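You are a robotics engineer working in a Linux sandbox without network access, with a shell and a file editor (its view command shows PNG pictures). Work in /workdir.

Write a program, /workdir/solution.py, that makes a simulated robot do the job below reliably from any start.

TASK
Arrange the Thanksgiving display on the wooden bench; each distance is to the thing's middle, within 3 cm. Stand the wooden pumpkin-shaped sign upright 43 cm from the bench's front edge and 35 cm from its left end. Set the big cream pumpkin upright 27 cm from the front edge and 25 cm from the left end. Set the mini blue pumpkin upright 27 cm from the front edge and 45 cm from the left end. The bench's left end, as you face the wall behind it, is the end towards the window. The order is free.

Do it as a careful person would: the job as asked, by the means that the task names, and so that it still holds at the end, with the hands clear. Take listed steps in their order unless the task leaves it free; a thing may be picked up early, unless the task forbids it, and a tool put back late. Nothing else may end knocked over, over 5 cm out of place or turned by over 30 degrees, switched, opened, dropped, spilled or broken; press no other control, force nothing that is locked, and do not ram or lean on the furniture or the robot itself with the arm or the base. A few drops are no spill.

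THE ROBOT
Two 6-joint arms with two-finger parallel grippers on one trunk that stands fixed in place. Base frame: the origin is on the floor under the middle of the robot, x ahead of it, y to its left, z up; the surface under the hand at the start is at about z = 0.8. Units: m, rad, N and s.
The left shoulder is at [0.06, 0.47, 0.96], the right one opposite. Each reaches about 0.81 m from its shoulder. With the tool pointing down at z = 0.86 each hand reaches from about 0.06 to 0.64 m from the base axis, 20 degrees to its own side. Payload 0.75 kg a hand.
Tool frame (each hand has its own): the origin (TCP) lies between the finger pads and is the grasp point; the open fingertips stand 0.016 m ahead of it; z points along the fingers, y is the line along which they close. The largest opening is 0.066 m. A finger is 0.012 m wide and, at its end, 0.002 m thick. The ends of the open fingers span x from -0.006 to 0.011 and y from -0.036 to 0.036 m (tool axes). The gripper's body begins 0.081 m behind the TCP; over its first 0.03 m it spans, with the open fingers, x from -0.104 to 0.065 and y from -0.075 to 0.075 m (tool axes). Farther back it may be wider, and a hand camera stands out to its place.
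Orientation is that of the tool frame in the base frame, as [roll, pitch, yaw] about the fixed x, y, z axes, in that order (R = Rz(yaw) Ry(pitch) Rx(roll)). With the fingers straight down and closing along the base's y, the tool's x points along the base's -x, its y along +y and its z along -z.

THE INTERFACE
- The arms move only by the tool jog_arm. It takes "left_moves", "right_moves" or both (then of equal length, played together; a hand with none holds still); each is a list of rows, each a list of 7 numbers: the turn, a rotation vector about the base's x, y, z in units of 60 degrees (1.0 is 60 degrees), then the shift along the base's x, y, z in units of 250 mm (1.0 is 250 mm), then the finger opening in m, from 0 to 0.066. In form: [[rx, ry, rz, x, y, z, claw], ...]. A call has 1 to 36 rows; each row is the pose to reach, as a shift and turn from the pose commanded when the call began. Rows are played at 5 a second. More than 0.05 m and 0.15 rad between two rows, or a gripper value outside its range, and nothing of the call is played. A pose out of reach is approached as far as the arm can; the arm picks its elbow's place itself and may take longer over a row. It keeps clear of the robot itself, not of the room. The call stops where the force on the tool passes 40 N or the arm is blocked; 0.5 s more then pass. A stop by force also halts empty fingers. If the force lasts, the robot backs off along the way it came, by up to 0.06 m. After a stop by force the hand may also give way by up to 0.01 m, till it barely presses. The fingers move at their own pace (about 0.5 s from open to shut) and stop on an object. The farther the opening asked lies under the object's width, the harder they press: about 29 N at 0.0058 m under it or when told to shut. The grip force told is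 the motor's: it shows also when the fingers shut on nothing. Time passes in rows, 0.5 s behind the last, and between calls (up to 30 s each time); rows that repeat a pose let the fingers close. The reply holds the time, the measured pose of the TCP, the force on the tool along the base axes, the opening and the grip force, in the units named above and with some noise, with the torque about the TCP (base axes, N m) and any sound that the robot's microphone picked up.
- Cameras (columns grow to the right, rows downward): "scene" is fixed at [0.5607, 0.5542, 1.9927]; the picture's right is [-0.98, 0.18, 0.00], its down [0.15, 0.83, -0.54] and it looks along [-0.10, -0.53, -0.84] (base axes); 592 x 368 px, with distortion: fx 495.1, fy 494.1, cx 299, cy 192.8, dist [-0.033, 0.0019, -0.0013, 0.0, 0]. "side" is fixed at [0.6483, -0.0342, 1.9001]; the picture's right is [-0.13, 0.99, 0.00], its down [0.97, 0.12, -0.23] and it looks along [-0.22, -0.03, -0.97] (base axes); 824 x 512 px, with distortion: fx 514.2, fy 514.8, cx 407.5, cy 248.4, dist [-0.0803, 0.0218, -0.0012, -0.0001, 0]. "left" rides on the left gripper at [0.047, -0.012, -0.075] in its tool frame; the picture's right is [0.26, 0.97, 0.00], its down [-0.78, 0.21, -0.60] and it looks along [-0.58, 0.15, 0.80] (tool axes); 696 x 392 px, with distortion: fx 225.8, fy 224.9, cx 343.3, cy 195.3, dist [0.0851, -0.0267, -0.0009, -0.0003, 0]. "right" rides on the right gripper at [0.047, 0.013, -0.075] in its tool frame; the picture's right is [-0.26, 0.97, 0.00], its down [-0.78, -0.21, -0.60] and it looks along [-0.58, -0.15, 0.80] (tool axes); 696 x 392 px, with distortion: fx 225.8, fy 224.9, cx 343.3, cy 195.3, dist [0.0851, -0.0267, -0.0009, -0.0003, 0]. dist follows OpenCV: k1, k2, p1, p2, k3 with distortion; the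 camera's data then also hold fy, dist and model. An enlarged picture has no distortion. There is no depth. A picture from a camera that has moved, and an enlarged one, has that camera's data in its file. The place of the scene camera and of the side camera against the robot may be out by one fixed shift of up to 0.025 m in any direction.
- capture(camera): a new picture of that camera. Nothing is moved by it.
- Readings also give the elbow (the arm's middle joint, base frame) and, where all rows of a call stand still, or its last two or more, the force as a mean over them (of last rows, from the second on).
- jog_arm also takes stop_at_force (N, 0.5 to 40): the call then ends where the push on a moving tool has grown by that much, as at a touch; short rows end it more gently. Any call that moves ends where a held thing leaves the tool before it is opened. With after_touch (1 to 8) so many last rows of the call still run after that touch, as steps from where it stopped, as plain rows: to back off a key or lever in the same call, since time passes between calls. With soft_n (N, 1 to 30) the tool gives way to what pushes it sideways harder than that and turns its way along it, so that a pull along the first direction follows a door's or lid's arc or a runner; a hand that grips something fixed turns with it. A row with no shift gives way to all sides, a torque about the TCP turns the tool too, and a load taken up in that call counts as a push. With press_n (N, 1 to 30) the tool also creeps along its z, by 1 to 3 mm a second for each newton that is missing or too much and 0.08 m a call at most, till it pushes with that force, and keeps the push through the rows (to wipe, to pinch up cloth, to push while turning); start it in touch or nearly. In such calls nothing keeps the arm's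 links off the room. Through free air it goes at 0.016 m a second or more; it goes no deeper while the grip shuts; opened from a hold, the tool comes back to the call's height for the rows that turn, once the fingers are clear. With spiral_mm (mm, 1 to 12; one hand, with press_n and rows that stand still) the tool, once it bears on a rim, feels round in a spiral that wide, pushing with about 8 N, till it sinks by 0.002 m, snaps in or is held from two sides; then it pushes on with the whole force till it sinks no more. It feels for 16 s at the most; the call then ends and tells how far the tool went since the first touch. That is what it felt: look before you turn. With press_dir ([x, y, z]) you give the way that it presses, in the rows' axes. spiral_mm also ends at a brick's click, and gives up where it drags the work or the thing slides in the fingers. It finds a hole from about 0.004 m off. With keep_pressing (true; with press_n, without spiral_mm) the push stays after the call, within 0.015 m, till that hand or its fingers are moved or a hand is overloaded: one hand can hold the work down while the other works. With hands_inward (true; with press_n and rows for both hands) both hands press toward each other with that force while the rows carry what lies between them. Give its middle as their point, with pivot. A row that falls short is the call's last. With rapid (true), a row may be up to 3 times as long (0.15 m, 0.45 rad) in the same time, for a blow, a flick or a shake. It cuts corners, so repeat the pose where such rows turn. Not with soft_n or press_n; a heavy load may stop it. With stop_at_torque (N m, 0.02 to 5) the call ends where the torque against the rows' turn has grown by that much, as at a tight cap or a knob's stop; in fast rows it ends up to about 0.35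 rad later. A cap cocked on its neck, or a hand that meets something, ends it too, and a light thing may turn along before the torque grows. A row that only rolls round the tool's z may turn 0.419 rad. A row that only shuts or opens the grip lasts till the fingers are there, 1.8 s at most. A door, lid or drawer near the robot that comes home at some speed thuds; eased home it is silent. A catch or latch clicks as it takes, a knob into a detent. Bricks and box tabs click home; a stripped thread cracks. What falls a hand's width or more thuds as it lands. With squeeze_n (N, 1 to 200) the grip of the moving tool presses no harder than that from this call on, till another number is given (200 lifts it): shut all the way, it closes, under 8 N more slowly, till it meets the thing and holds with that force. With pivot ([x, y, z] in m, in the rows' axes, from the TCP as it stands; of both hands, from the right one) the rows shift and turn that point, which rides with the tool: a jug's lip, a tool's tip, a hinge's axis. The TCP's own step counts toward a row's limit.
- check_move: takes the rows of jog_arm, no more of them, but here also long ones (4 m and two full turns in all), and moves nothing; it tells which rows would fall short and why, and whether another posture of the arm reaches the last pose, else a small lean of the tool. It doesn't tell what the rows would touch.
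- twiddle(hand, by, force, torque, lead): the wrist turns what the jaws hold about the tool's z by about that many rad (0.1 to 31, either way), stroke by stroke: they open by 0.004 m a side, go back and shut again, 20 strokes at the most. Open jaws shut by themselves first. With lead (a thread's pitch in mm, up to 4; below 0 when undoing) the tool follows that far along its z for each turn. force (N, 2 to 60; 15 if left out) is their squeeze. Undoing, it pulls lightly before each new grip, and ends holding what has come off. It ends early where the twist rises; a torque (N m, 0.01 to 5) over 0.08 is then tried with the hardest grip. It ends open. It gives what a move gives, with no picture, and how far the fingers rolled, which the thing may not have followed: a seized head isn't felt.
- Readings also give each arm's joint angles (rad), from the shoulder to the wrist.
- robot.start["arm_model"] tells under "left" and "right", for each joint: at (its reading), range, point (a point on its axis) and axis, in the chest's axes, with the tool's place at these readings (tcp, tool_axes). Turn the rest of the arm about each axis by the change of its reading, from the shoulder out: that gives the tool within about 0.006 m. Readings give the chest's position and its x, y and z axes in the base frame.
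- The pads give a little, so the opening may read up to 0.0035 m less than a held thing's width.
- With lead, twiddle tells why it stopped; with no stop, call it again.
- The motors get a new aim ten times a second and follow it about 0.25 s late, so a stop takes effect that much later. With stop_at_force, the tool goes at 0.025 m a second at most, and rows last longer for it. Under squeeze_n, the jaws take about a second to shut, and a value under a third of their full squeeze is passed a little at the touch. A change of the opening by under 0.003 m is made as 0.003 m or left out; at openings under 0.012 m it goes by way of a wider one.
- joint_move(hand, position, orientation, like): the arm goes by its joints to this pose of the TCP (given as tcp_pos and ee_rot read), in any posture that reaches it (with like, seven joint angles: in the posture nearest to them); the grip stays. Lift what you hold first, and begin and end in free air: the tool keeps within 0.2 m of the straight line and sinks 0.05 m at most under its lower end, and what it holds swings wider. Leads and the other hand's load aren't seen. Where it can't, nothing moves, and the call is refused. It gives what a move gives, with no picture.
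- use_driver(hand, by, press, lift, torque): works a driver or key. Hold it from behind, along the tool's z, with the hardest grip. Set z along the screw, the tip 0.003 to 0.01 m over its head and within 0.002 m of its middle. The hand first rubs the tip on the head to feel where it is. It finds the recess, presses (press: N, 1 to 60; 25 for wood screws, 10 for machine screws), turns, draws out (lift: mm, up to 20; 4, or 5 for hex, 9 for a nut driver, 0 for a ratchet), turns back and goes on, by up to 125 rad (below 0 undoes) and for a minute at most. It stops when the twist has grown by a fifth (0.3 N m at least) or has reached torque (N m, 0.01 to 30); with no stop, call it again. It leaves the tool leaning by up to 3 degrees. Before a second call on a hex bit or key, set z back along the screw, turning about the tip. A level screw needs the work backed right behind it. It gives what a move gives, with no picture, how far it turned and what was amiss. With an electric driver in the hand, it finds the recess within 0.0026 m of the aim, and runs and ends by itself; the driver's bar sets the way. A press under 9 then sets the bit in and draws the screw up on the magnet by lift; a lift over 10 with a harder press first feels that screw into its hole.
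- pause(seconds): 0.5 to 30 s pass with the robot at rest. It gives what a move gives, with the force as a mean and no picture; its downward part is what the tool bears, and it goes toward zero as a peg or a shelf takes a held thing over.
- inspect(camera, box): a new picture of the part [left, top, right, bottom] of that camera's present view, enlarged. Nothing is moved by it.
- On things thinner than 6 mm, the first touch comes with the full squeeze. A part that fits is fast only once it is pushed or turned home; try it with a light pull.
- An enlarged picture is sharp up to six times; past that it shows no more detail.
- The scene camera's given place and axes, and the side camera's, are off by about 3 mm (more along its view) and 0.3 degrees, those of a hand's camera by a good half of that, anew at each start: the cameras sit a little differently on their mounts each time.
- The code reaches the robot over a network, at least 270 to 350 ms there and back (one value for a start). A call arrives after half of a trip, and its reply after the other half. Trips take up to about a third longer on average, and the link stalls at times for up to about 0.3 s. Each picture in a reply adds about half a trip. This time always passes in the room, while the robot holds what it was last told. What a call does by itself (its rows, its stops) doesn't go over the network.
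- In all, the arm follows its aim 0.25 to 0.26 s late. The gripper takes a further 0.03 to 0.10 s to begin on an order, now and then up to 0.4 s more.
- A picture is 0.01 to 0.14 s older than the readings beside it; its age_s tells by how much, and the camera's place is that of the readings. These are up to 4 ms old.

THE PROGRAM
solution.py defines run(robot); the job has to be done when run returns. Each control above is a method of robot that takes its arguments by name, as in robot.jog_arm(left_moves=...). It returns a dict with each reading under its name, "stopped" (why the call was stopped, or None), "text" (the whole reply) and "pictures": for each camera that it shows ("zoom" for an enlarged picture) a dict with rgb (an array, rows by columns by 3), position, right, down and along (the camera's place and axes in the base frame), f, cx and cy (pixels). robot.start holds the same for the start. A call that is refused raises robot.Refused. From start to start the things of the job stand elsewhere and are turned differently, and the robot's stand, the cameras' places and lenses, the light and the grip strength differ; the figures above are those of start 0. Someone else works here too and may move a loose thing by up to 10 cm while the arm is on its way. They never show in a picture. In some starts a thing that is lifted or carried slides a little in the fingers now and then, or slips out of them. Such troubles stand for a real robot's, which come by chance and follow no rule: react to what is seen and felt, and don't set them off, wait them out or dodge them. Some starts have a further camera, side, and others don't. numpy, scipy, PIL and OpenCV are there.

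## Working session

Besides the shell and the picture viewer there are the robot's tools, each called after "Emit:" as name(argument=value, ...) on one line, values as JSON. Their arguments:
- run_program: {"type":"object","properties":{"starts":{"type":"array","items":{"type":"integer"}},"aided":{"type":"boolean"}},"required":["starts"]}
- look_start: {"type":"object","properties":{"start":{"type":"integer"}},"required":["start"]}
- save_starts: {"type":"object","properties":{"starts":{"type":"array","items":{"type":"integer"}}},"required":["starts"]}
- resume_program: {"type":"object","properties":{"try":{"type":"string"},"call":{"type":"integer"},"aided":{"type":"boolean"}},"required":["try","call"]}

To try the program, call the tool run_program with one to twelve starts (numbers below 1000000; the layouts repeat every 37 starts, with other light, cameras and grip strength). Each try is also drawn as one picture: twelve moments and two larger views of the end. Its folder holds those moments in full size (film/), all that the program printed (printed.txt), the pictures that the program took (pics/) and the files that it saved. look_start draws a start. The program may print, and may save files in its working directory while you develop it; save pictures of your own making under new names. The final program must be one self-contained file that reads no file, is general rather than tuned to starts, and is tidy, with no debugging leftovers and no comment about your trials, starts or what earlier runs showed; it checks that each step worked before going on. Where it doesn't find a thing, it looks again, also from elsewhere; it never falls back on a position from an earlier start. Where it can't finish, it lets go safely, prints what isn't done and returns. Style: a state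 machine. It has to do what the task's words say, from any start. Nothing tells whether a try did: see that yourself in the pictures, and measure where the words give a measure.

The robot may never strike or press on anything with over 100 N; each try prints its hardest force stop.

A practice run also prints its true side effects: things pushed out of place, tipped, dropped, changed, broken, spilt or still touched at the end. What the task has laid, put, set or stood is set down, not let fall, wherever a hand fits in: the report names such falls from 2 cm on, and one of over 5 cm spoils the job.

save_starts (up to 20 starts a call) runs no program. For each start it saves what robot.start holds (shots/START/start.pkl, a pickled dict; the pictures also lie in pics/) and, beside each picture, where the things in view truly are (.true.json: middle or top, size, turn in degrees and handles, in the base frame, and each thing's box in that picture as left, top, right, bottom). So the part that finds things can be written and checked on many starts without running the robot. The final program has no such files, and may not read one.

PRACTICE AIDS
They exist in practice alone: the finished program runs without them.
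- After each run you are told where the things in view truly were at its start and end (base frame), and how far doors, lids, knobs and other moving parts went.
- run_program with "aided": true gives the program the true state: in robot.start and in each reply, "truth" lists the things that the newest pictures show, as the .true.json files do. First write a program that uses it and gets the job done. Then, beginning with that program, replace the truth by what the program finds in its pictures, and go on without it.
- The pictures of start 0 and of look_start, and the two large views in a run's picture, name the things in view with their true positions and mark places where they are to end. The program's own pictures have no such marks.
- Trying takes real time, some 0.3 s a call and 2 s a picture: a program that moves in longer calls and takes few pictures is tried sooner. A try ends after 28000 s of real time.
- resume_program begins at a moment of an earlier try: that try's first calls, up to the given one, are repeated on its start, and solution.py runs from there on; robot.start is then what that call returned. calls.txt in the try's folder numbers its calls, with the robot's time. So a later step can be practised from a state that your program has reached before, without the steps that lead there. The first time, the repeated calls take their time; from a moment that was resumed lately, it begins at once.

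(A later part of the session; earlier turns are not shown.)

View /workdir/pics/u1.png

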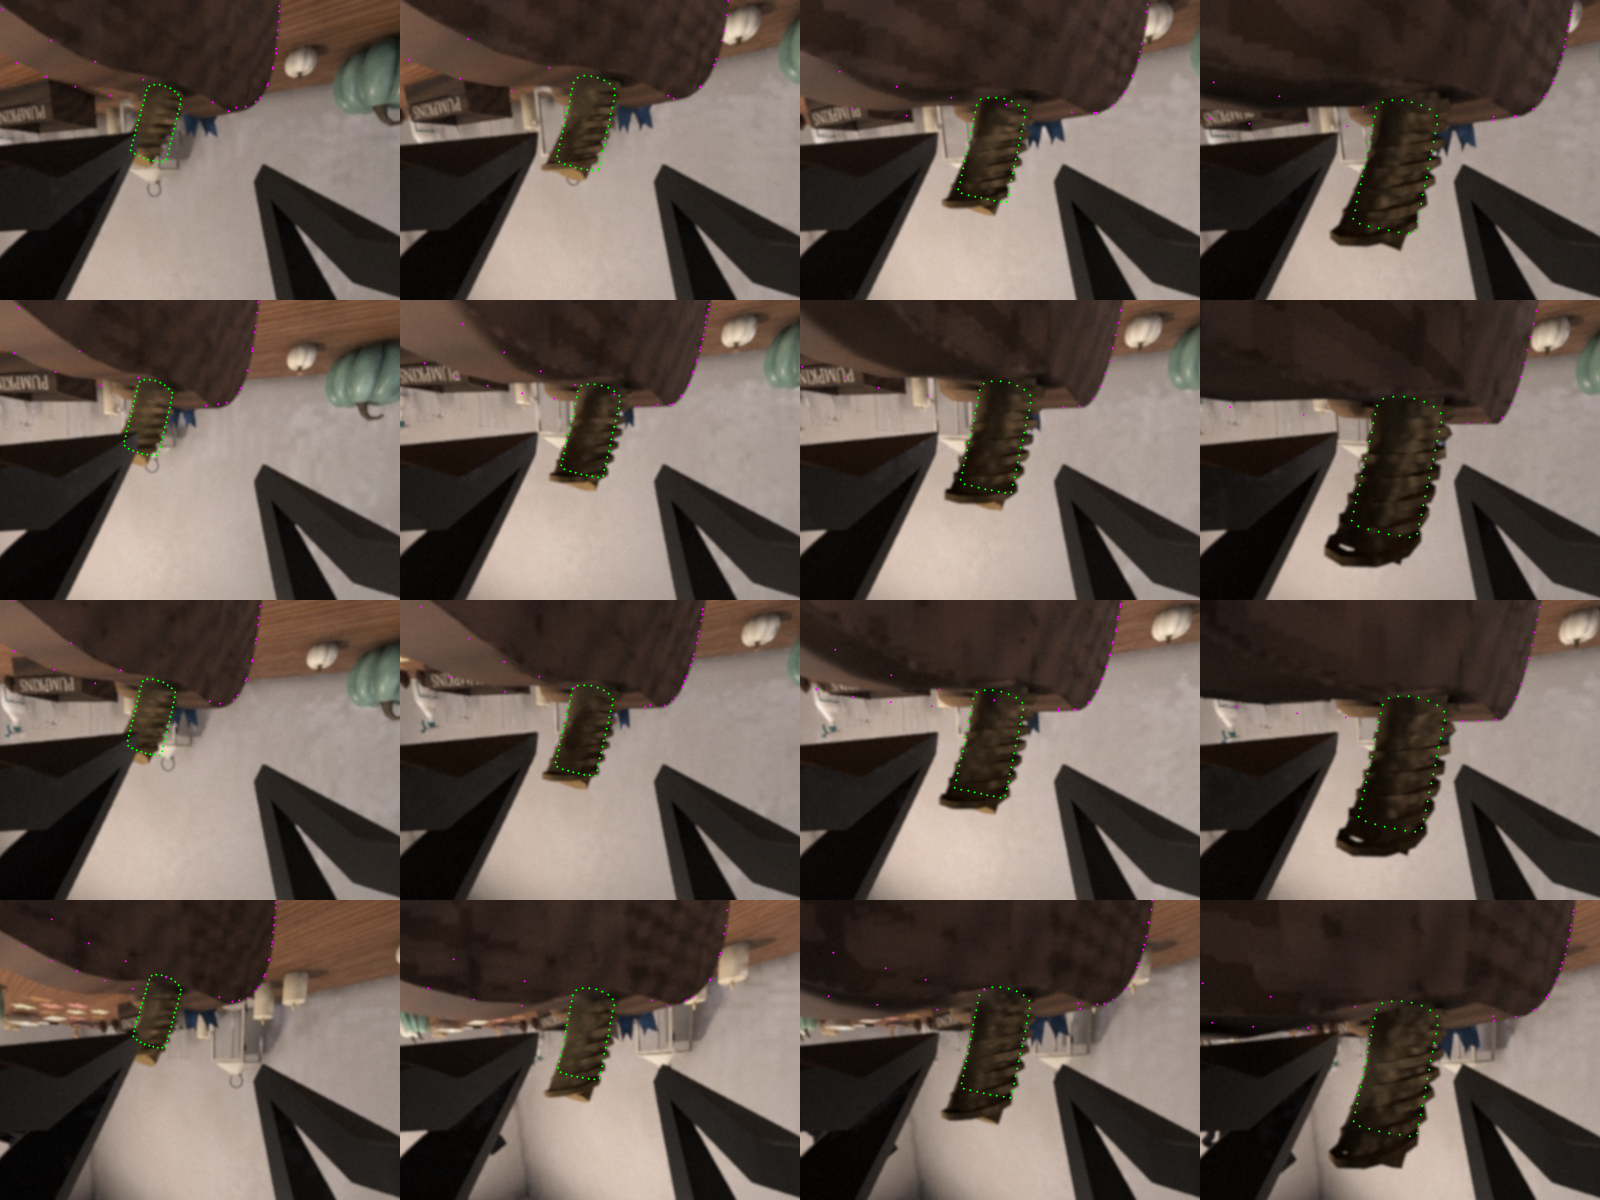

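```bash
cd /workdir; ls; wc -l src/*; md5sum solution.py keep/*.py; cat src/a_head.py src/b_shapes.py
```

```text
__pycache__
dev
keep
mont.py
pics
runs
shots
solution.py
src
start0
tab.py
  139 src/a_head.py
  161 src/b_shapes.py
  199 src/c_arm.py
  236 src/d1_view.py
  129 src/d2_sight.py
  233 src/d3_eyes.py
  158 src/e_plan.py
  250 src/f_job.py
 1505 total
3b273ae0dfad238655b472b11ecca0f6  solution.py
3b4386852fc868c258fd7d57a64ae084  keep/trace024.py
f8076724176ad0e3f4e281dbf6ac30f0  keep/v1.py
edb0fd52428130cc27010c83fb405eaf  keep/v2.py
3b273ae0dfad238655b472b11ecca0f6  keep/v3.py
"""Arranges the Thanksgiving display: a wooden sign and two pumpkins on the bench.

The bench's edges and the three things are found by fitting their outlines in the
pictures. Each thing is then picked up under the hand camera's guidance, carried low
over the bench, set down by feel and measured again. A thing that one arm cannot bring
all the way is set down in between for the other arm. `Job` is the state machine.
"""
from dataclasses import dataclass, field, replace
from operator import itemgetter

import cv2
import numpy as np
from scipy.spatial.transform import Rotation, Slerp

# Where each thing's middle belongs: metres from the bench's front edge and its left end.
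PLACES = {
    "cream pumpkin": (0.27, 0.25),
    "wooden sign": (0.43, 0.35),
    "mini pumpkin": (0.27, 0.45),
}
TOLERANCE = 0.03
TOP = 0.8  # height of the bench top
CLEAR_HEIGHT = 1.1  # a hand this high passes over everything in the working area
OPEN = 0.066  # largest opening of the fingers
UP = np.array([0.0, 0.0, 1.0])


# ---------------------------------------------------------------------------- geometry

def unit(v):
    return v / np.maximum(np.linalg.norm(v, axis=-1, keepdims=True), 1e-12)


def wrap(angle):
    return (angle + np.pi) % (2 * np.pi) - np.pi


def ramp(value, low, high):
    return np.clip((value - low) / (high - low), 0, 1)


def turned(vector):
    return Rotation.from_rotvec(vector).as_matrix()


def aimed(azimuth, dip):
    """Axes whose x points to the azimuth and dips below level, and whose y stays level."""
    a, d = np.broadcast_arrays(azimuth, dip)
    x = np.stack([np.cos(a) * np.cos(d), np.sin(a) * np.cos(d), -np.sin(d)], -1)
    y = np.stack([-np.sin(a), np.cos(a), 0 * a], -1)
    return np.stack([x, y, np.cross(x, y)], -1)


def grid(*axes):
    return np.stack(np.meshgrid(*axes, indexing="ij"), -1).reshape(-1, len(axes))


@dataclass
class Pose:
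    """A place and its axes (as columns); both may carry leading batch dimensions."""
    place: np.ndarray
    axes: np.ndarray

    @staticmethod
    def standing(x, y, yaw):
        x, y, yaw = np.broadcast_arrays(x, y, yaw)
        return Pose(np.stack([x, y, np.full(x.shape, TOP)], -1), aimed(yaw, 0.0))

    @staticmethod
    def pointing(place, azimuth, pitch):
        """A tool pose with the fingers pitched down from level and closing level."""
        axes = aimed(np.radians(azimuth), np.radians(pitch + 90))
        return Pose(place + 0 * axes[..., 0], axes)

    def __getitem__(self, index):
        return Pose(self.place[index], self.axes[index])

    def __matmul__(self, other):
        return Pose(self.place + (self.axes @ other.place[..., None])[..., 0], self.axes @ other.axes)

    def inverse(self):
        axes = np.swapaxes(self.axes, -1, -2)
        return Pose(-(axes @ self.place[..., None])[..., 0], axes)

    def outer(self, points):
        return self.place[..., None, :] + points @ np.swapaxes(self.axes, -1, -2)

    def inner(self, points):
        return (points - self.place) @ self.axes

    def shifted(self, shift):
        return Pose(self.place + shift, self.axes)

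    def backed(self, distance):
        return self.shifted(-distance * self.axes[..., 2])

    def upright(self):
        """Standing on the bench, at the same spot and with the same heading."""
        return Pose.standing(self.place[0], self.place[1], self.yaw)

    def towards(self, other, count):
        """Evenly spaced poses from this one to the other."""
        t = np.linspace(0, 1, count)
        ends = Rotation.from_matrix(np.array([self.axes, other.axes]))
        return Pose(self.place + t[:, None] * (other.place - self.place), Slerp([0, 1], ends)(t).as_matrix())

    @property
    def yaw(self):
        return np.arctan2(self.axes[..., 1, 0], self.axes[..., 0, 0])

    @property
    def tilt(self):
        return np.arccos(np.clip(self.axes[..., 2, 2], -1, 1))


def tube(nodes):
    """Points on circles around a chain of (x, y, z, radius) nodes."""
    nodes = np.array(nodes)
    along = unit(np.gradient(nodes[:, :3], axis=0))
    first = unit(np.cross(along, [0.1, 1.0, 0.0]))
    second = np.cross(along, first)
    angle = np.linspace(0, 2 * np.pi, 24, endpoint=False)[:, None, None]
    return (nodes[:, :3] + nodes[:, 3:] * (np.cos(angle) * first + np.sin(angle) * second)).reshape(-1, 3)


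def respaced(nodes, first, count):
    """So many nodes along a chain, from a fractional index to its end."""
    where = np.linspace(first, len(nodes) - 1, count)
    return np.stack([np.interp(where, np.arange(len(nodes)), column) for column in nodes.T], -1)


def distance_to_balls(points, balls):
    return (np.linalg.norm(points[..., None, :] - balls[:, :3], axis=-1) - balls[:, 3]).min(-1)


def rounded_box(a, b, radius):
    """Signed distance to a rounded rectangle, given the excess over its core on both axes."""
    return np.hypot(np.maximum(a, 0), np.maximum(b, 0)) + np.minimum(np.maximum(a, b), 0) - radius


# ------------------------------------------------------------------------------ shapes
# Each shape has its origin under its middle. Its contours name the picture channel that
# is higher inside of them than outside.

@dataclass
class Grips:
    """The ways to take a thing, in its own axes, and how the fingers work on it."""
    tools: Pose
    costs: np.ndarray
    wide: float  # opening on the way in
    tight: float  # opening asked for when holding
    held: tuple  # range of openings that show it is between the fingers


class Pumpkin:
    """A ring of lobes with a stem that leans or curls towards x."""
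    shows_heading = False
    least_colouring = 0.0
    leg = 0.06  # it is measured again each time that it has been carried this far

    def __init__(self, ring, lobe, half, stem, colour, mass):
        self.ring, self.lobe, self.half, self.colour, self.mass = ring, lobe, half, colour, mass
        self.stem = np.array(stem)
        self.middle = np.array([0.0, 0.0, half])
        self.mark, self.mark_radius = self.middle, (ring + lobe + half) / 2
        up, around = grid(np.radians(np.arange(-90, 91, 10)), np.radians(np.arange(0, 360, 8))).T
        radius = ring + lobe * np.cos(up)
        body = np.c_[radius * np.cos(around), radius * np.sin(around), half * (1 + np.sin(up))]
        self.skin = body[::11]
        self.body, self.extent = body, 1.5 * (ring + lobe)
        self.by_stem = self.curled = 2 * (ring + lobe) > OPEN
        self.heading_doubt = 2 * self.by_stem
        self.grips = self.stem_grips() if self.by_stem else self.body_grips()

    def body_grips(self):
        azimuth, pitch = grid(np.arange(0, 360, 10), np.arange(45, 91, 9)).T
        tools = Pose.pointing(self.middle + 0.004 * UP, azimuth, pitch)
        return Grips(tools, ((pitch - 72) / 25) ** 2, OPEN, 0.04, (0.046, 0.063))

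    def stem_grips(self):
        """The fingers close across the stem's curl, above its tapered foot."""
        side, skew, pitch = grid([0, 180], np.arange(-30, 31, 10), np.arange(45, 91, 9)).T
        tools = Pose.pointing(np.array([0.0075, 0.0, 0.099]), side + skew, pitch).backed(0.006)
        costs = ((pitch - 66) / 25) ** 2 + (skew / 22) ** 2 + 0.4 * (side == 0)
        return Grips(tools, costs, 0.044, 0.0, (0.004, 0.024))

    def body_distance(self, points):
        core = self.ring + self.lobe - self.half
        return rounded_box(np.hypot(points[..., 0], points[..., 1]) - core,
                           np.abs(points[..., 2] - self.half), self.half)

    def distance(self, points):
        return np.minimum(self.body_distance(points), distance_to_balls(points, self.stem))

    def headings(self, last):
        """Headings worth trying, given the last known pose, if any."""
        return [last.yaw if last else 0.0]

    def contours(self, view, pose, reach):
        """The outlines to look for, as (points, outward picture directions, channel)."""
        found = [(*contour(view, pose, self.body, 60), self.colour + " edge")]
        if self.by_stem and view.scale(pose.place) > 1000 and reach < 0.005:
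            points, outward = flanks(view, pose, self.stem, 16)
            front = unhidden(view, pose.outer(points), [(self.body_distance, pose)], 0)
            found.append((points[front], outward[front], "dark edge"))
        return found


class Sign:
    """A pumpkin-shaped slab along x, with a twine stem and a spray of leaves on its -y face."""
    colour, by_stem, curled, shows_heading = "twine", True, False, True
    extent, heading_doubt, mass = 0.17, 1, 0.55
    least_colouring = 0.25  # only its stem in the air shows that it is standing
    leg = 0.022  # if it slides onto the bench, it is not dragged far enough to topple
    half_thickness = 0.019
    rim = np.array([(0.05, 0.2), (0.07, 0.198), (0.09, 0.192), (0.11, 0.18), (0.127, 0.16), (0.137, 0.135),
                    (0.14, 0.1), (0.139, 0.07), (0.134, 0.045), (0.123, 0.025), (0.11, 0.012), (0.095, 0.003),
                    (0.08, 0.0)])
    stem = np.array([(0.0, 0.0, 0.198, 0.0122), (-0.016, 0.0, 0.239, 0.0122)])
    spray = np.array([(0.03, -0.033, 0.185, 0.018), (0.06, -0.022, 0.2, 0.014), (0.085, -0.022, 0.2, 0.014)])
    middle = np.array([0.0, -0.012, 0.12])
    mark, mark_radius = stem[:, :3].mean(0), 0.016

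    def __init__(self):
        rim = np.vstack([self.rim, self.rim * [-1, 1]])
        faces = [np.insert(rim, 1, side * self.half_thickness, axis=1) for side in (-1, 1)]
        self.skin = np.vstack(faces + [face * [0.5, 1, 1] for face in faces] + [self.spray[:, :3] - [0, 0.012, 0]])
        self.faces, self.twine = faces, tube(self.stem)
        self.grips = self.stem_grips()

    def stem_grips(self):
        """The fingers close square to the leaning stem, so that they do not tip the sign."""
        side, skew, pitch = grid([0, 180], np.arange(-65, 66, 10), np.arange(20, 81, 6)).T
        foot, tip = self.stem[:, :3]
        level = Pose.pointing(foot + 0.6 * (tip - foot), side + skew, pitch)
        z = level.axes[..., 2]
        y = unit(np.cross(tip - foot, z))
        roll = np.arccos(np.clip((y * level.axes[..., 1]).sum(-1), -1, 1))
        tools = Pose(level.place, np.stack([np.cross(y, z), y, z], -1))
        costs = ((pitch - 40) / 25) ** 2 + (roll / 0.4) ** 4
        return Grips(tools[roll < 0.5], costs[roll < 0.5], 0.056, 0.0155, (0.0165, 0.032))

    def body_distance(self, points):
        profile = rounded_box(np.abs(points[..., 0]) - 0.075, np.abs(points[..., 2] - 0.1) - 0.035, 0.065)
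        return rounded_box(profile, np.abs(points[..., 1]) - self.half_thickness, 0)

    def distance(self, points):
        return np.minimum(self.body_distance(points), distance_to_balls(points, np.vstack([self.stem, self.spray])))

    def headings(self, last):
        """Front and back look alike, so a known sign is not taken to be reversed."""
        return last.yaw + np.radians(np.arange(-80, 81, 20)) if last else np.radians(np.arange(0, 360, 20))

    def ornament(self, view, pose):
        """How well the blue leaf shows where it belongs, which tells front from back."""
        return view.blob_scores("blue", pose.outer(self.spray[1:, :3]), 0.012).max()

    def contours(self, view, pose, reach):
        """The outlines to look for, as (points, outward picture directions, channel)."""
        facing = unit(pose.inner(view.camera.place - 0.1 * UP))[1]
        found = [(*contour(view, pose, self.twine, 40), "twine edge")]
        slab = [(*contour(view, pose, np.vstack(self.faces), 90), "any edge")]
        if abs(facing) > 0.4:
            slab.append((*contour(view, pose, self.faces[int(facing > 0)], 70), "dark edge"))
        for points, outward, channel in slab:
            bare = distance_to_balls(points, np.vstack([self.stem, self.spray])) > 0.012
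            if abs(facing) < min(0.4, 0.08 + 15 * reach):  # seen this flat, the near face's edges are unclear
                bare &= np.sign(facing) * points[:, 1] < 0.9 * self.half_thickness
            found.append((points[bare], outward[bare], channel))
        return found


SHAPES = {
    "cream pumpkin": Pumpkin(0.025, 0.0365, 0.043, colour="cream", mass=0.28, stem=[
        (0.0, 0.0, 0.079, 0.0095), (0.005, 0.0, 0.096, 0.006), (0.014, -0.001, 0.104, 0.0043),
        (0.025, -0.001, 0.107, 0.0035), (0.033, 0.001, 0.102, 0.0027)]),
    "wooden sign": Sign(),
    "mini pumpkin": Pumpkin(0.011, 0.0175, 0.0235, colour="blue", mass=0.05, stem=[
        (0.0, 0.0, 0.043, 0.005), (0.004, 0.0, 0.057, 0.0035)]),
}


@dataclass
class Thing:
    name: str
    shape: object
    pose: Pose = None  # where it was last seen standing
    seen: bool = False
    goal: np.ndarray = None
    plans: list = field(default_factory=list)  # all that were begun for it
    curl_votes: list = field(default_factory=list)  # from each view of its stem since it was last gripped

    @property
    def miss(self):
        """How far its middle is from where it belongs."""
        return np.linalg.norm(self.pose.outer(self.shape.middle[None])[0, :2] - self.goal[:2])

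    def at_goal(self, yaw):
        centred = Pose.standing(self.goal[0], self.goal[1], yaw)
        return centred.shifted(-centred.axes @ (self.shape.middle * [1, 1, 0]))
```

```bash
cd /workdir; cat src/c_arm.py src/d1_view.py
```

```text
# -------------------------------------------------------------------------------- arms

class Link:
    """The robot together with its latest readings."""

    def __init__(self, robot):
        self.robot = robot
        self.reading = robot.start

    def jog(self, side, rows):
        """Plays the rows; false if they were refused."""
        try:
            self.reading = self.robot.jog_arm(**{side + "_moves": rows.tolist()})
        except self.robot.Refused:
            return False
        return True

    def picture(self, camera):
        return self.robot.capture(camera=camera)["pictures"][camera]

    def enlargement(self, camera, box):
        """The enlarged picture, or None if it was refused."""
        try:
            return self.robot.inspect(camera=camera, box=[int(value) for value in box])["pictures"]["zoom"]
        except self.robot.Refused:
            return None


# Balls (x, y, z, radius) that fill the gripper's body and its camera, in the tool's axes.
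GRIPPER = np.array([(0.0, -0.05, -0.105, 0.03), (0.0, 0.0, -0.105, 0.03), (0.0, 0.05, -0.105, 0.03),
                    (-0.04, 0.0, -0.11, 0.03), (-0.078, 0.0, -0.108, 0.036), (0.05, 0.0, -0.085, 0.02),
                    (0.0, 0.0, -0.15, 0.045), (0.0, 0.0, -0.2, 0.045)])


def hand_balls(opening):
    """Balls that fill the fingers and the gripper."""
    finger = [(0.002, 0.002, 0.011, 0.006), (0.002, 0.005, -0.002, 0.009), (0.001, 0.01, -0.02, 0.014),
              (0.002, 0.017, -0.045, 0.021), (0.002, 0.02, -0.07, 0.024)]
    return np.vstack([[(x, side * (opening / 2 + y), z, r) for x, y, z, r in finger for side in (-1, 1)], GRIPPER])


class Arm:
    """One arm. Its joints sag and stick, so every aim leads the wanted joint angles.

    Angles here are geometric: azimuth, upper arm dip, elbow bend, then roll, pitch, roll.
    """
    UPPER, FORE, HAND = 0.306, 0.3, 0.2
    FRICTION = np.array([0.003, 0.0185, 0.007, 0.0033, 0.0037, 0.0035])  # lag of each joint, rad
    SAG = 0.04  # rad at the shoulder for each metre of reach
    LOAD_SAG, LOAD_FRICTION = 0.055, 0.7  # sag, and share of friction, that each kilogram adds
    TO_WRIST = np.array([[0.0, 0.0, -1.0], [0.0, 1.0, 0.0], [1.0, 0.0, 0.0]])

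    def __init__(self, link, side):
        self.link, self.side = link, side
        self.outward = 1 if side == "left" else -1
        self.shoulder = np.array(link.reading["chest position"]) + [0.06, 0.47 * self.outward, 0.0]
        self.rest = Pose.pointing(np.array([0.3, 0.56 * self.outward, CLEAR_HEIGHT]), 0, 90)
        self.claw = OPEN
        self.load = 0.0  # kg in the hand
        self.sag = self.SAG  # the sag that the present aim allows for

    @property
    def tool(self):
        reading = self.link.reading
        return Pose(np.array(reading[self.side + "_tcp_pos"]),
                    Rotation.from_euler("xyz", reading[self.side + "_ee_rot"]).as_matrix())

    @property
    def opening(self):
        return self.link.reading[self.side + "_grip_width"]

    def wrist(self, tool):
        return tool.backed(self.HAND).place - self.shoulder

    def span(self, tool):
        return np.linalg.norm(self.wrist(tool), axis=-1)

    def joints(self, tool):
        wrist, span = self.wrist(tool), self.span(tool)
        upper, fore = self.UPPER, self.FORE
        azimuth = np.arctan2(wrist[..., 1], wrist[..., 0])
        dip = -np.arcsin(wrist[..., 2] / span)
        dip -= np.arccos(np.clip((upper ** 2 + span ** 2 - fore ** 2) / (2 * upper * span), -1, 1))
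        bend = np.arccos(np.clip((span ** 2 - upper ** 2 - fore ** 2) / (2 * upper * fore), -1, 1))
        m = np.swapaxes(aimed(azimuth, dip + bend), -1, -2) @ tool.axes @ self.TO_WRIST
        return np.stack([azimuth, dip, bend, np.arctan2(m[..., 1, 0], -m[..., 2, 0]),
                         np.arccos(np.clip(m[..., 0, 0], -1, 1)), np.arctan2(m[..., 0, 1], m[..., 0, 2])], -1)

    def elbow(self, joints):
        return self.shoulder + self.UPPER * aimed(joints[..., 0], joints[..., 1])[..., 0]

    def tool_at(self, joints):
        fore = aimed(joints[..., 0], joints[..., 1] + joints[..., 2])
        hand = fore @ Rotation.from_euler("XYX", joints[..., 3:]).as_matrix()
        return Pose(self.elbow(joints) + self.FORE * fore[..., 0] + self.HAND * hand[..., 0], hand @ self.TO_WRIST.T)

    def strain(self, tool):
        """How awkward the poses are; infinite if out of reach or near a joint's limit."""
        q, span = self.joints(tool), self.span(tool)
        roll = np.maximum(np.abs(q[..., 3]) + 1.0, np.abs(q[..., 5]))
        fine = (span > 0.22) & (span < 0.585) & (q[..., 1] < -0.18) & (roll < 2.9)
        fine &= (q[..., 4] > 0.2) & (q[..., 4] < 2.12)
        cost = 6 * ramp(span, 0.47, 0.585) ** 4 + 8 * ramp(span, 0.565, 0.585) ** 2 + 0.1 * q[..., 3] ** 2
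        cost += 2 * ramp(-q[..., 4], -0.5, -0.2) ** 2 + ramp(q[..., 4], 1.9, 2.12) + ramp(roll, 2.2, 2.9)
        return np.where(fine, cost, np.inf)

    def balls(self, tool, opening=OPEN):
        """Centres and radii of balls that fill the hand and the forearm."""
        hand = hand_balls(opening)
        elbow = self.elbow(self.joints(tool))[..., None, :]
        wrist = tool.backed(self.HAND).place[..., None, :]
        forearm = wrist + np.linspace(0.2, 1, 5)[:, None] * (elbow - wrist)
        return np.concatenate([tool.outer(hand[:, :3]), forearm], -2), np.r_[hand[:, 3], [0.04] * 5]

    def jog(self, rows):
        """True if the rows were played to their end. A stop resets the aim to where the hand is."""
        taken = self.link.jog(self.side, rows)
        if taken and self.link.reading["stopped"]:
            self.sag = 0.0
            return False
        return taken

    def reach(self, tool):
        return np.linalg.norm((tool.place - self.shoulder)[..., :2], axis=-1)

    def follow(self, path, speed):
        """Moves smoothly along dense poses that begin at the present one; true if it got through."""
        q = np.unwrap(self.joints(path), axis=0)
        turns = Rotation.from_matrix(path.axes[1:] @ np.swapaxes(path.axes[:-1], 1, 2)).magnitude()
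        length = max(np.linalg.norm(np.diff(path.place, axis=0), axis=1).sum(), 0.3 * turns.sum())
        t = np.r_[0, np.linspace(0, 1, max(3, int(1.5 * length / (0.2 * speed)) + 2)), 1, 1, 1]
        index = np.round((3 * t ** 2 - 2 * t ** 3) * (len(q) - 1)).astype(int)

        # The first aim is the present one. The last one gives up the lead, so that the joints rest unstrained.
        lead = np.clip(np.gradient(q, axis=0)[index] * len(q) / 0.003, -1, 1)
        lead[[0, -1]] = 0
        sag = np.interp(np.arange(len(t)), [0, 4], [self.sag, self.SAG + self.LOAD_SAG * self.load])
        q = q[index] + self.FRICTION * (1 + self.LOAD_FRICTION * self.load) * lead
        q[:, 1] -= sag * self.reach(path)[index]
        aims = self.tool_at(q)
        for part in np.array_split(np.arange(1, len(t)), len(t) // 36 + 1):
            origin = aims[part[0] - 1]
            turn = Rotation.from_matrix(aims.axes[part] @ origin.axes.T).as_rotvec() / np.radians(60)
            if not self.jog(np.c_[turn, (aims.place[part] - origin.place) / 0.25, np.full(len(part), self.claw)]):
                return False
            self.sag = sag[-1]
        return True

    def line(self, goal, speed):
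        return self.follow(self.tool.towards(goal, 200), speed)

    def join(self, path, speed):
        """Follows a path that begins near the present pose, easing onto it on the way."""
        tool, start = self.tool, path[0]
        fade = np.linspace(1, 0, len(path.place))[:, None] ** 2
        shift, twist = tool.place - start.place, Rotation.from_matrix(tool.axes @ start.axes.T).as_rotvec()
        return self.follow(Pose(path.place + fade * shift, turned(fade * twist) @ path.axes), speed)

    def retreat(self, goal, speed):
        """Goes straight to a goal in the clear, and on again if friction was taken for a collision."""
        return any(self.line(goal, speed) for _ in range(3))

    def settle(self, goal, speed):
        """Goes straight to the goal and takes out what the joints fall short."""
        for _ in range(3):
            if not self.line(goal, speed):
                return False
            if np.linalg.norm(self.tool.place - goal.place) < 0.0025:
                break
        return True

    def swing(self, goal):
        """Goes to the goal with all joints turning evenly, without dipping on the way."""
        path = self.tool_at(np.linspace(self.joints(self.tool), self.joints(goal), 200))
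        height = path.place[:, 2]
        path.place[:, 2] = np.maximum(height, np.linspace(height[0], height[-1], len(height)))
        return self.follow(path, 0.16)

    def above(self, tool):
        """The tool raised clear of everything on the bench, and drawn in to stay within easy reach."""
        tool = tool.shifted(np.maximum(CLEAR_HEIGHT - tool.place[..., 2:], 0) * UP)
        wrist = self.wrist(tool)
        level = wrist * [1, 1, 0]
        excess = np.linalg.norm(level, axis=-1) - np.sqrt(np.maximum(0.53 ** 2 - wrist[..., 2] ** 2, 0))
        return tool.shifted(-np.maximum(excess, 0)[..., None] * unit(level))

    def unload(self, short):
        """Hands the load over to the bench, which has kept the hand this far above its aim."""
        rise = short - (self.sag - self.SAG) * self.reach(self.tool) ** 2
        self.load, self.sag = 0.0, self.SAG
        return self.jog(np.array([[0, 0, 0, 0, 0, share * rise / 0.25, self.claw] for share in (0.3, 0.7, 1)]))

    def grip(self, claw, seconds=0.8):
        rows = np.zeros((round(5 * seconds) + 3, 7))
        rows[:, 6] = np.r_[np.linspace(self.opening, claw, len(rows) - 2)[1:], claw, claw, claw].clip(0, OPEN)
        self.claw = claw
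        return self.jog(rows)


# ---------------------------------------------------------------------------- pictures

TRUST = 0.1  # neighbouring outline points err alike, so each counts for only this much


class Unknown:
    """A pose that may be off by a shift (m) and by a turn (degrees) about a pivot."""

    def __init__(self, pose, shift, turn, pivot=None):
        self.prior = Pose(pose.place, Rotation.from_matrix(pose.axes).as_matrix())  # without rounding errors
        self.pivot = pose.place if pivot is None else pivot
        self.sigma = np.r_[np.ones(3) * shift, np.ones(3) * np.radians(turn)] + 1e-7
        self.error = np.zeros(6)

    @staticmethod
    def standing(pose, shift=0.1, turn=30):
        return Unknown(pose, [shift, shift, 0], [0, 0, turn])

    def shared_with(self, pose, pivot):
        """Another pose that is off by the very same error."""
        twin = Unknown(pose, 0, 0, pivot)
        twin.sigma, twin.error = self.sigma, self.error
        return twin

    @property
    def surprise(self):
        return ((self.error / self.sigma) ** 2).sum()

    @property
    def pose(self):
        turn = turned(self.error[3:])
        return Pose(self.pivot + self.error[:3] + turn @ (self.prior.place - self.pivot), turn @ self.prior.axes)


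def camera_pose(picture):
    axes = np.array([picture["right"], picture["down"], picture["along"]]).T
    return Pose(np.array(picture["position"]), axes)


class View:
    """A picture, the uncertain pose of its camera, and what hides parts of it."""

    def __init__(self, picture, mount):
        self.mount = mount
        self.focal = np.array([picture["f"], picture.get("fy", picture["f"])])
        self.centre = np.array([picture["cx"], picture["cy"]])
        self.distortion = np.array(picture.get("dist", np.zeros(5)))
        red, green, blue = cv2.split(np.log(cv2.GaussianBlur(picture["rgb"].astype(np.float32), (0, 0), 0.8) + 4))
        self.colour = np.dstack([red - green, green - blue, (red + green + blue) / 3])
        self.size = np.array(red.shape[::-1])
        self.free = np.ones(red.shape, np.uint8)
        self.channels = {}

    @property
    def camera(self):
        return self.mount.pose

    def pixels(self, local):
        """Projects points that are given in the camera's axes."""
        flat = local[..., :2] / np.maximum(local[..., 2:], 1e-3)
        k1, k2, p1, p2, _ = self.distortion
        square = np.minimum((flat ** 2).sum(-1, keepdims=True), 3.2)
        bent = flat * (1 + k1 * square + k2 * square ** 2 + 2 * flat.clip(-2, 2) @ [[p2], [p1]]) + square * [p2, p1]
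        return (self.centre + self.focal * bent).clip(-9000, 9000)

    def project(self, points):
        return self.pixels(self.camera.inner(points))

    def scale(self, points):
        """Pixels for each metre at these points."""
        return self.focal[0] / np.maximum(self.camera.inner(points)[..., 2], 0.02)

    def sample(self, image, pixels):
        flat = pixels.reshape(-1, pixels.shape[-2], 2).astype(np.float32)
        return cv2.remap(image, flat, None, cv2.INTER_LINEAR).reshape(pixels.shape[:-1] + image.shape[2:])

    def shows(self, pixels):
        return (self.sample(self.free, pixels) > 0) & ((pixels > 1) & (pixels < self.size - 2)).all(-1)

    def hide_arm(self, arm):
        centres, radii = arm.balls(arm.tool, arm.opening)
        upper = np.linspace(centres[-1], arm.shoulder, 8)
        centres, radii = np.vstack([centres, upper]), np.r_[radii, [0.04] * 8]
        for pixel, radius in zip(self.project(centres), (radii + 0.015) * self.scale(centres)):
            cv2.circle(self.free, tuple(int(p) for p in pixel), int(radius), 0, -1)

    def hide_fingers(self, camera, opening):
        """Hides the fingers from the camera that has this pose in the tool's axes."""
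        sections = [(0.016, -0.006, 0.009, 0.004), (-0.02, -0.012, 0.014, 0.02), (-0.045, -0.018, 0.024, 0.035),
                    (-0.064, -0.02, 0.026, 0.04)]
        for side in (-1, 1):
            corners = np.array([(x, side * (opening / 2 + y), z) for z, low, high, thick in sections
                                for x in (low, high) for y in (-0.0005, thick)])
            edges = np.linspace(corners[:, None], corners[None], 8).reshape(-1, 3)
            cv2.fillConvexPoly(self.free, cv2.convexHull(self.pixels(camera.inner(edges)).astype(np.int32)), 0)
        self.free = cv2.erode(self.free, np.ones((5, 5), np.uint8))

    def wood_colour(self):
        """The bench's colour in this camera, which all other colours are judged against."""
        pixels = self.project(grid(np.arange(0.24, 0.8, 0.01), np.arange(-1.0, 0.3, 0.01), [TOP]))
        return np.median(self.sample(self.colour, pixels)[self.shows(pixels)], axis=0)

    def develop(self, wood):
        red, green, light = cv2.split((self.colour - wood).astype(np.float32))
        yellow = green - red
        pale = ramp(-red, 0.05, 0.12) * ramp(red, -0.42, -0.34)
        stroke = cv2.getStructuringElement(cv2.MORPH_ELLIPSE, (int(self.focal[0] / 80) | 1,) * 2)
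        plain = cv2.morphologyEx(light, cv2.MORPH_OPEN, stroke)  # without the sign's white lettering
        self.channels = {
            "blue": ramp(-red, 0.33, 0.45) * ramp(yellow, 0.02, 0.1),
            "cream": ramp(yellow, 0.04, 0.1) * pale * ramp(light, -0.7, -0.3),
            "twine": ramp(yellow, 0.08, 0.18) * ramp(red, -0.22, -0.12) * ramp(light, -1.6, -1.1),
            "stalk": ramp(yellow, 0.01, 0.04) * ramp(-light, -0.35, -0.08),
            "wood": ramp(red, -0.26, -0.08) * ramp(light, -1.1, -0.45),
            "blue edge": -2 * red,
            "cream edge": 2 * (yellow - red) + 0.7 * light,
            "twine edge": 4 * yellow,
            "dark edge": -1.5 * plain,
            "any edge": 2 * plain,
        }

    def blob_scores(self, channel, centres, radius):
        """How well a ball of that colour and size fits at each of the centres."""
        pixels, size = self.project(centres), radius * self.scale(centres)
        sums = cv2.integral(np.dstack([self.channels[channel] * self.free, self.free]).astype(np.float64))

        def boxed(half):
            x0, y0 = np.round(pixels - half[:, None]).clip(0, self.size).astype(int).T
            x1, y1 = np.round(pixels + half[:, None] + 1).clip(0, self.size).astype(int).T
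            return (sums[y1, x1] - sums[y0, x1] - sums[y1, x0] + sums[y0, x0]).T

        core, middle, wide = boxed(0.75 * size), boxed(1.15 * size), boxed(1.7 * size)
        ring = wide - middle
        return core[0] / np.maximum(core[1], 0.4 * (1.5 * size) ** 2) - ring[0] / np.maximum(ring[1], size ** 2)


@dataclass
class Outline:
    """Points of a body's outline, each with the plane through the camera in which it was seen."""
    view: View
    body: Unknown
    points: np.ndarray  # in the body's axes
    planes: np.ndarray  # normals, in the camera's axes
    weights: np.ndarray  # 1 for a clear edge, 0 for none

    def errors(self):
        """Each point's distance from its plane, and the noise to be expected in it."""
        local = self.view.camera.inner(self.body.pose.outer(self.points))
        return (local * self.planes).sum(-1), np.hypot(0.0008, 0.5 * local[:, 2] / self.view.focal[0])

    def support(self):
        errors, noise = self.errors()
        return self.weights / (1 + (errors / (2.5 * noise)) ** 2)


def contour(view, pose, cloud, count):
    """Points spread along the outline of a convex point set, with outward picture directions."""
    local = view.camera.inner(pose.outer(cloud))
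    cloud, local = cloud[local[:, 2] > 0.02], local[local[:, 2] > 0.02]
    if len(cloud) < 8:
        return np.zeros((0, 3)), np.zeros((0, 2))
    flat = local[:, :2] / local[:, 2:]
    order = cv2.convexHull((1000 * flat).astype(np.float32), returnPoints=False)[:, 0]
    order = np.r_[order, order[0]]
    steps = np.diff(flat[order], axis=0)
    run = np.r_[0, np.cumsum(np.linalg.norm(steps, axis=1) * local[order[1:], 2])]
    where = np.interp((np.arange(count) + 0.5) / count * run[-1], run, np.arange(len(run)))
    edge, share = where.astype(int), (where % 1)[:, None]
    return (1 - share) * cloud[order[edge]] + share * cloud[order[edge + 1]], unit(steps[edge, ::-1] * [1, -1])


def flanks(view, pose, nodes, count):
    """Points on both flanks of a bent tube, with outward picture directions."""
    chain = respaced(nodes, 0.3, count)
    sight = unit(chain[:, :3] - pose.inner(view.camera.place))
    across = unit(np.cross(np.gradient(chain[:, :3], axis=0), sight))
    points = np.vstack([chain[:, :3] + side * chain[:, 3:] * across for side in (-1, 1)])
    centres = view.project(pose.outer(np.tile(chain[:, :3], (2, 1))))
    return points, unit(view.project(pose.outer(points)) - centres)


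def unhidden(view, points, blockers, margin):
    """Which points have a free line of sight past the blockers, given as (distance function, pose)."""
    rays = unit(view.camera.place - points)
    along = np.minimum(np.arange(0.012, 0.34, 0.016), np.linalg.norm(view.camera.place - points, axis=1)[:, None])
    samples = points[:, None] + along[..., None] * rays[:, None]
    free = np.ones(len(points), bool)
    for distance, pose in blockers:
        free &= distance(pose.inner(samples)).min(-1) > margin
    return free


def find_edges(view, body, points, outward, channel, reach):
    """Searches across the outline, up to `reach` metres, for the step in the channel."""
    local = view.camera.inner(body.pose.outer(points))
    pixels, scale = view.pixels(local), view.focal[0] / np.maximum(local[:, 2], 0.02)
    pace = np.maximum(0.75, reach * scale / 8)[:, None]
    along = np.linspace(-12, 12, 25) * pace
    spots = pixels[:, None] + along[..., None] * outward[:, None]
    values, shown = view.sample(view.channels[channel], spots), view.shows(spots)
    steps = (values[:, :-4] + values[:, 1:-3] - values[:, 3:-1] - values[:, 4:]) / 2
    steps = (np.abs(steps) if channel == "any edge" else steps) * (shown[:, :-4] & shown[:, 4:])
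    nearness = np.exp(-0.5 * (along[:, 2:-2] / np.maximum(1.5, reach * scale)[:, None]) ** 2)
    best = np.argmax((np.minimum(steps, 1) + 0.1 * steps)[:, 1:-1] * nearness[:, 1:-1], axis=1) + 1
    before, peak, after = (steps[np.arange(len(best)), best + k] for k in (-1, 0, 1))
    offset = best - 10 + np.clip((after - before) / np.maximum(2 * (2 * peak - before - after), 1e-6), -1, 1)
    flat = local[:, :2] / local[:, 2:] + offset[:, None] * pace * outward / view.focal
    planes = unit(np.c_[outward, -(flat * outward).sum(-1)])
    seen = shown[:, 9:16].all(1) & (local[:, 2] > 0.02)
    return Outline(view, body, points[seen], planes[seen], ramp(peak, 0.12, 0.5)[seen])


def adjust(outlines, unknowns):
    """Moves the unknown poses until the outlines fit their pictures, discounting stray points."""
    slots = {id(unknown.error): slice(6 * i, 6 * i + 6) for i, unknown in enumerate(unknowns)}
    sigma = np.concatenate([unknown.sigma for unknown in unknowns])
    for slack in (30, 8, 4, 2.5, 2.5):
        matrix = np.diag(sigma ** -2.0)
        pull = -matrix @ np.concatenate([unknown.error for unknown in unknowns])
        for outline in outlines:
            errors, noise = outline.errors()
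            points = outline.body.pose.outer(outline.points)
            normals = outline.planes @ outline.view.camera.axes.T
            slopes = np.zeros((len(points), len(sigma)))
            for unknown, sign in ((outline.body, 1), (outline.view.mount, -1)):
                if id(unknown.error) in slots:
                    levers = points - unknown.pivot - unknown.error[:3]
                    slopes[:, slots[id(unknown.error)]] = sign * np.c_[normals, np.cross(levers, normals)]
            weights = TRUST * outline.weights / (noise ** 2 + (errors / slack) ** 2)
            matrix += slopes.T @ (weights[:, None] * slopes)
            pull -= slopes.T @ (weights * errors)
        step = sigma * np.linalg.solve(sigma[:, None] * matrix * sigma, sigma * pull)
        for unknown in unknowns:
            unknown.error += step[slots[id(unknown.error)]]
```

```bash
cd /workdir; cat src/d2_sight.py
```

```text
# --------------------------------------------------------------------- fitting outlines

WORK_AREA = grid(np.arange(0.16, 0.8, 0.004), np.arange(-0.72, 0.5, 0.004), [TOP])
ALL_ROUND = np.radians(np.arange(0, 360, 5))
CONVINCING = 0.38  # the least score of a fit that is believed
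merit = itemgetter(0)


def trace(views, shape, body, reach, blockers=()):
    """The shape's outlines near where the body's pose puts them."""
    outlines = []
    for view in views:
        for points, outward, channel in shape.contours(view, body.pose, reach):
            free = unhidden(view, body.pose.outer(points), blockers, 0.003)
            if free.any():
                outlines.append(find_edges(view, body, points[free], outward[free], channel, reach))
    return outlines


def support(outlines):
    """The share of the visible outline that lies on edges, lowered if little of it is visible."""
    shares = np.concatenate([outline.support() for outline in outlines] + [[]])
    return shares.sum() / (len(shares) + 12)


def fit(views, shape, body, blockers=(), mounts=(), reaches=(0.012, 0.006, 0.003)):
    """Draws the body, and the mounts if any, onto the edges in the views; returns the outlines."""
    for reach in reaches:
        outlines = trace(views, shape, body, reach, blockers)
        adjust(outlines, [body, *mounts])
    return outlines


def marked_at(shape, mark, yaw):
    pose = Pose.standing(mark[0], mark[1], yaw)
    return pose.shifted(-pose.axes @ (shape.mark * [1, 1, 0]))


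def agree(first, second, distance):
    return np.linalg.norm(first.place - second.place) < distance and abs(wrap(first.yaw - second.yaw)) < 0.5


def curl_scores(view, shape, pose, blockers):
    """For each heading all round, what length of a pumpkin's stem then lies on a stripe of its colour."""
    chain = respaced(shape.stem, 0.6, 16)
    points = Pose.standing(pose.place[0], pose.place[1], ALL_ROUND).outer(chain[:, :3])
    pixels, scale = view.project(points), view.scale(points)[..., None]
    run = np.gradient(pixels, axis=1) / scale
    free = unhidden(view, points.reshape(-1, 3), [(shape.body_distance, pose), *blockers], 0)
    lengths = np.linalg.norm(run, axis=-1) * free.reshape(len(points), -1) * view.shows(pixels)
    across = unit(run)[..., ::-1] * [1, -1] * (chain[:, 3:] + 0.003)
    shifts = grid(*[np.linspace(-0.004, 0.004, 9)] * 2)[:, None]
    left, middle, right = (view.sample(view.channels["stalk"], pixels + scale * (shifts[:, None] + k * across))
                           for k in (-1, 0, 1))
    stripes = ((middle - 0.4 * (left + right) - 0.4) * lengths).sum(-1)
    return (stripes - 0.6 * np.linalg.norm(shifts, axis=-1)).max(0)


def blobs(view, shape, centres, count):
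    """The likeliest of these places for the shape's mark, going by colour and size."""
    scores = view.blob_scores(shape.colour, centres, shape.mark_radius)
    found = []
    while len(found) < count and scores.max() > 0.2:
        found.append(centres[np.argmax(scores)])
        scores[np.linalg.norm(centres - found[-1], axis=1) < 2 * shape.mark_radius] = 0
    return found


def colouring(views, shape, pose):
    """How well the shape's mark shows its colour in the view that shows it best."""
    mark = pose.outer(shape.mark[None])
    return max(0, *(view.blob_scores(shape.colour, mark, shape.mark_radius)[0] for view in views))


def sight(views, thing, blockers=()):
    """The standing pose that the views bear out best, with its outlines; None if none convinces."""
    shape = thing.shape

    def tried(guess, leeway=0.1, reaches=(0.012, 0.006, 0.003), bonus=0.0):
        body = Unknown.standing(guess, leeway, shape.shows_heading * 500 * leeway)
        outlines = fit(views, shape, body, blockers, reaches=reaches)
        return support(outlines) + 0.2 * colouring(views, shape, body.pose) + bonus, body.pose, outlines

    fits = [] if thing.pose is None else [tried(thing.pose, leeway=0.005, bonus=0.06)]
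    if not fits or merit(fits[0]) < 0.6:
        marks = [mark for view in views for mark in blobs(view, shape, WORK_AREA + shape.mark * UP, 4)]
        marks = [a for i, a in enumerate(marks) if all(np.linalg.norm(a - b) > 0.012 for b in marks[:i])]
        rough = [tried(marked_at(shape, mark, yaw), reaches=(0.02, 0.01))
                 for mark in marks for yaw in shape.headings(thing.pose)]
        fits += [tried(pose) for _, pose, _ in sorted(rough, key=merit)[-4:]]
    score, pose, outlines = max(fits, key=merit, default=(0, None, None))
    return outlines if score > CONVINCING and colouring(views, shape, pose) >= shape.least_colouring else None


class Edge:
    """One edge of the bench top, which runs from the front left corner."""

    def __init__(self, along, inward, length, lowest, highest):
        self.inward = np.array(inward)
        self.points = np.linspace(0.02, length, 80)[:, None] * along
        self.offsets = np.arange(lowest, highest, 0.004)

    def contours(self, view, pose, reach):
        """Nothing where the camera is outside the edge, as it then also sees the bench's side."""
        if pose.inner(view.camera.place) @ (self.inward + 0.05 * UP) < 0:
            return []
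        outside, inside = (view.project(pose.outer(self.points + k * self.inward)) for k in (-0.002, 0.002))
        run = unit(np.gradient(inside, axis=0))[:, ::-1] * [1, -1]
        return [(self.points, run * np.sign(((outside - inside) * run).sum(-1, keepdims=True)), "wood")]

    def sight(self, view):
        """Sweeps the edge across the picture for the step from wood to grey; returns its outlines."""
        offset, yaw = grid(self.offsets, np.radians(np.arange(-8, 9))).T
        across = np.abs(self.inward)
        places = np.array([0.2, 0.3, TOP]) * (1 - across) + offset[:, None] * across
        poses = Pose.standing(places[:, 0], places[:, 1], yaw)
        inside, outside = (view.project(poses.outer(self.points + k * self.inward)) for k in (0.008, -0.008))
        steps = view.sample(view.channels["wood"], inside) - view.sample(view.channels["wood"], outside)
        scores = (steps * view.shows(inside) * view.shows(outside)).sum(1)
        if scores.max() < 8:
            return []
        outlines = fit([view], self, Unknown.standing(poses[np.argmax(scores)]))
        return outlines if support(outlines) > 0.3 else []


FRONT_EDGE = Edge((0, -1, 0), (1.0, 0, 0), 1.0, 0.05, 0.35)
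LEFT_EDGE = Edge((1, 0, 0), (0, -1.0, 0), 0.8, 0.15, 0.7)
```

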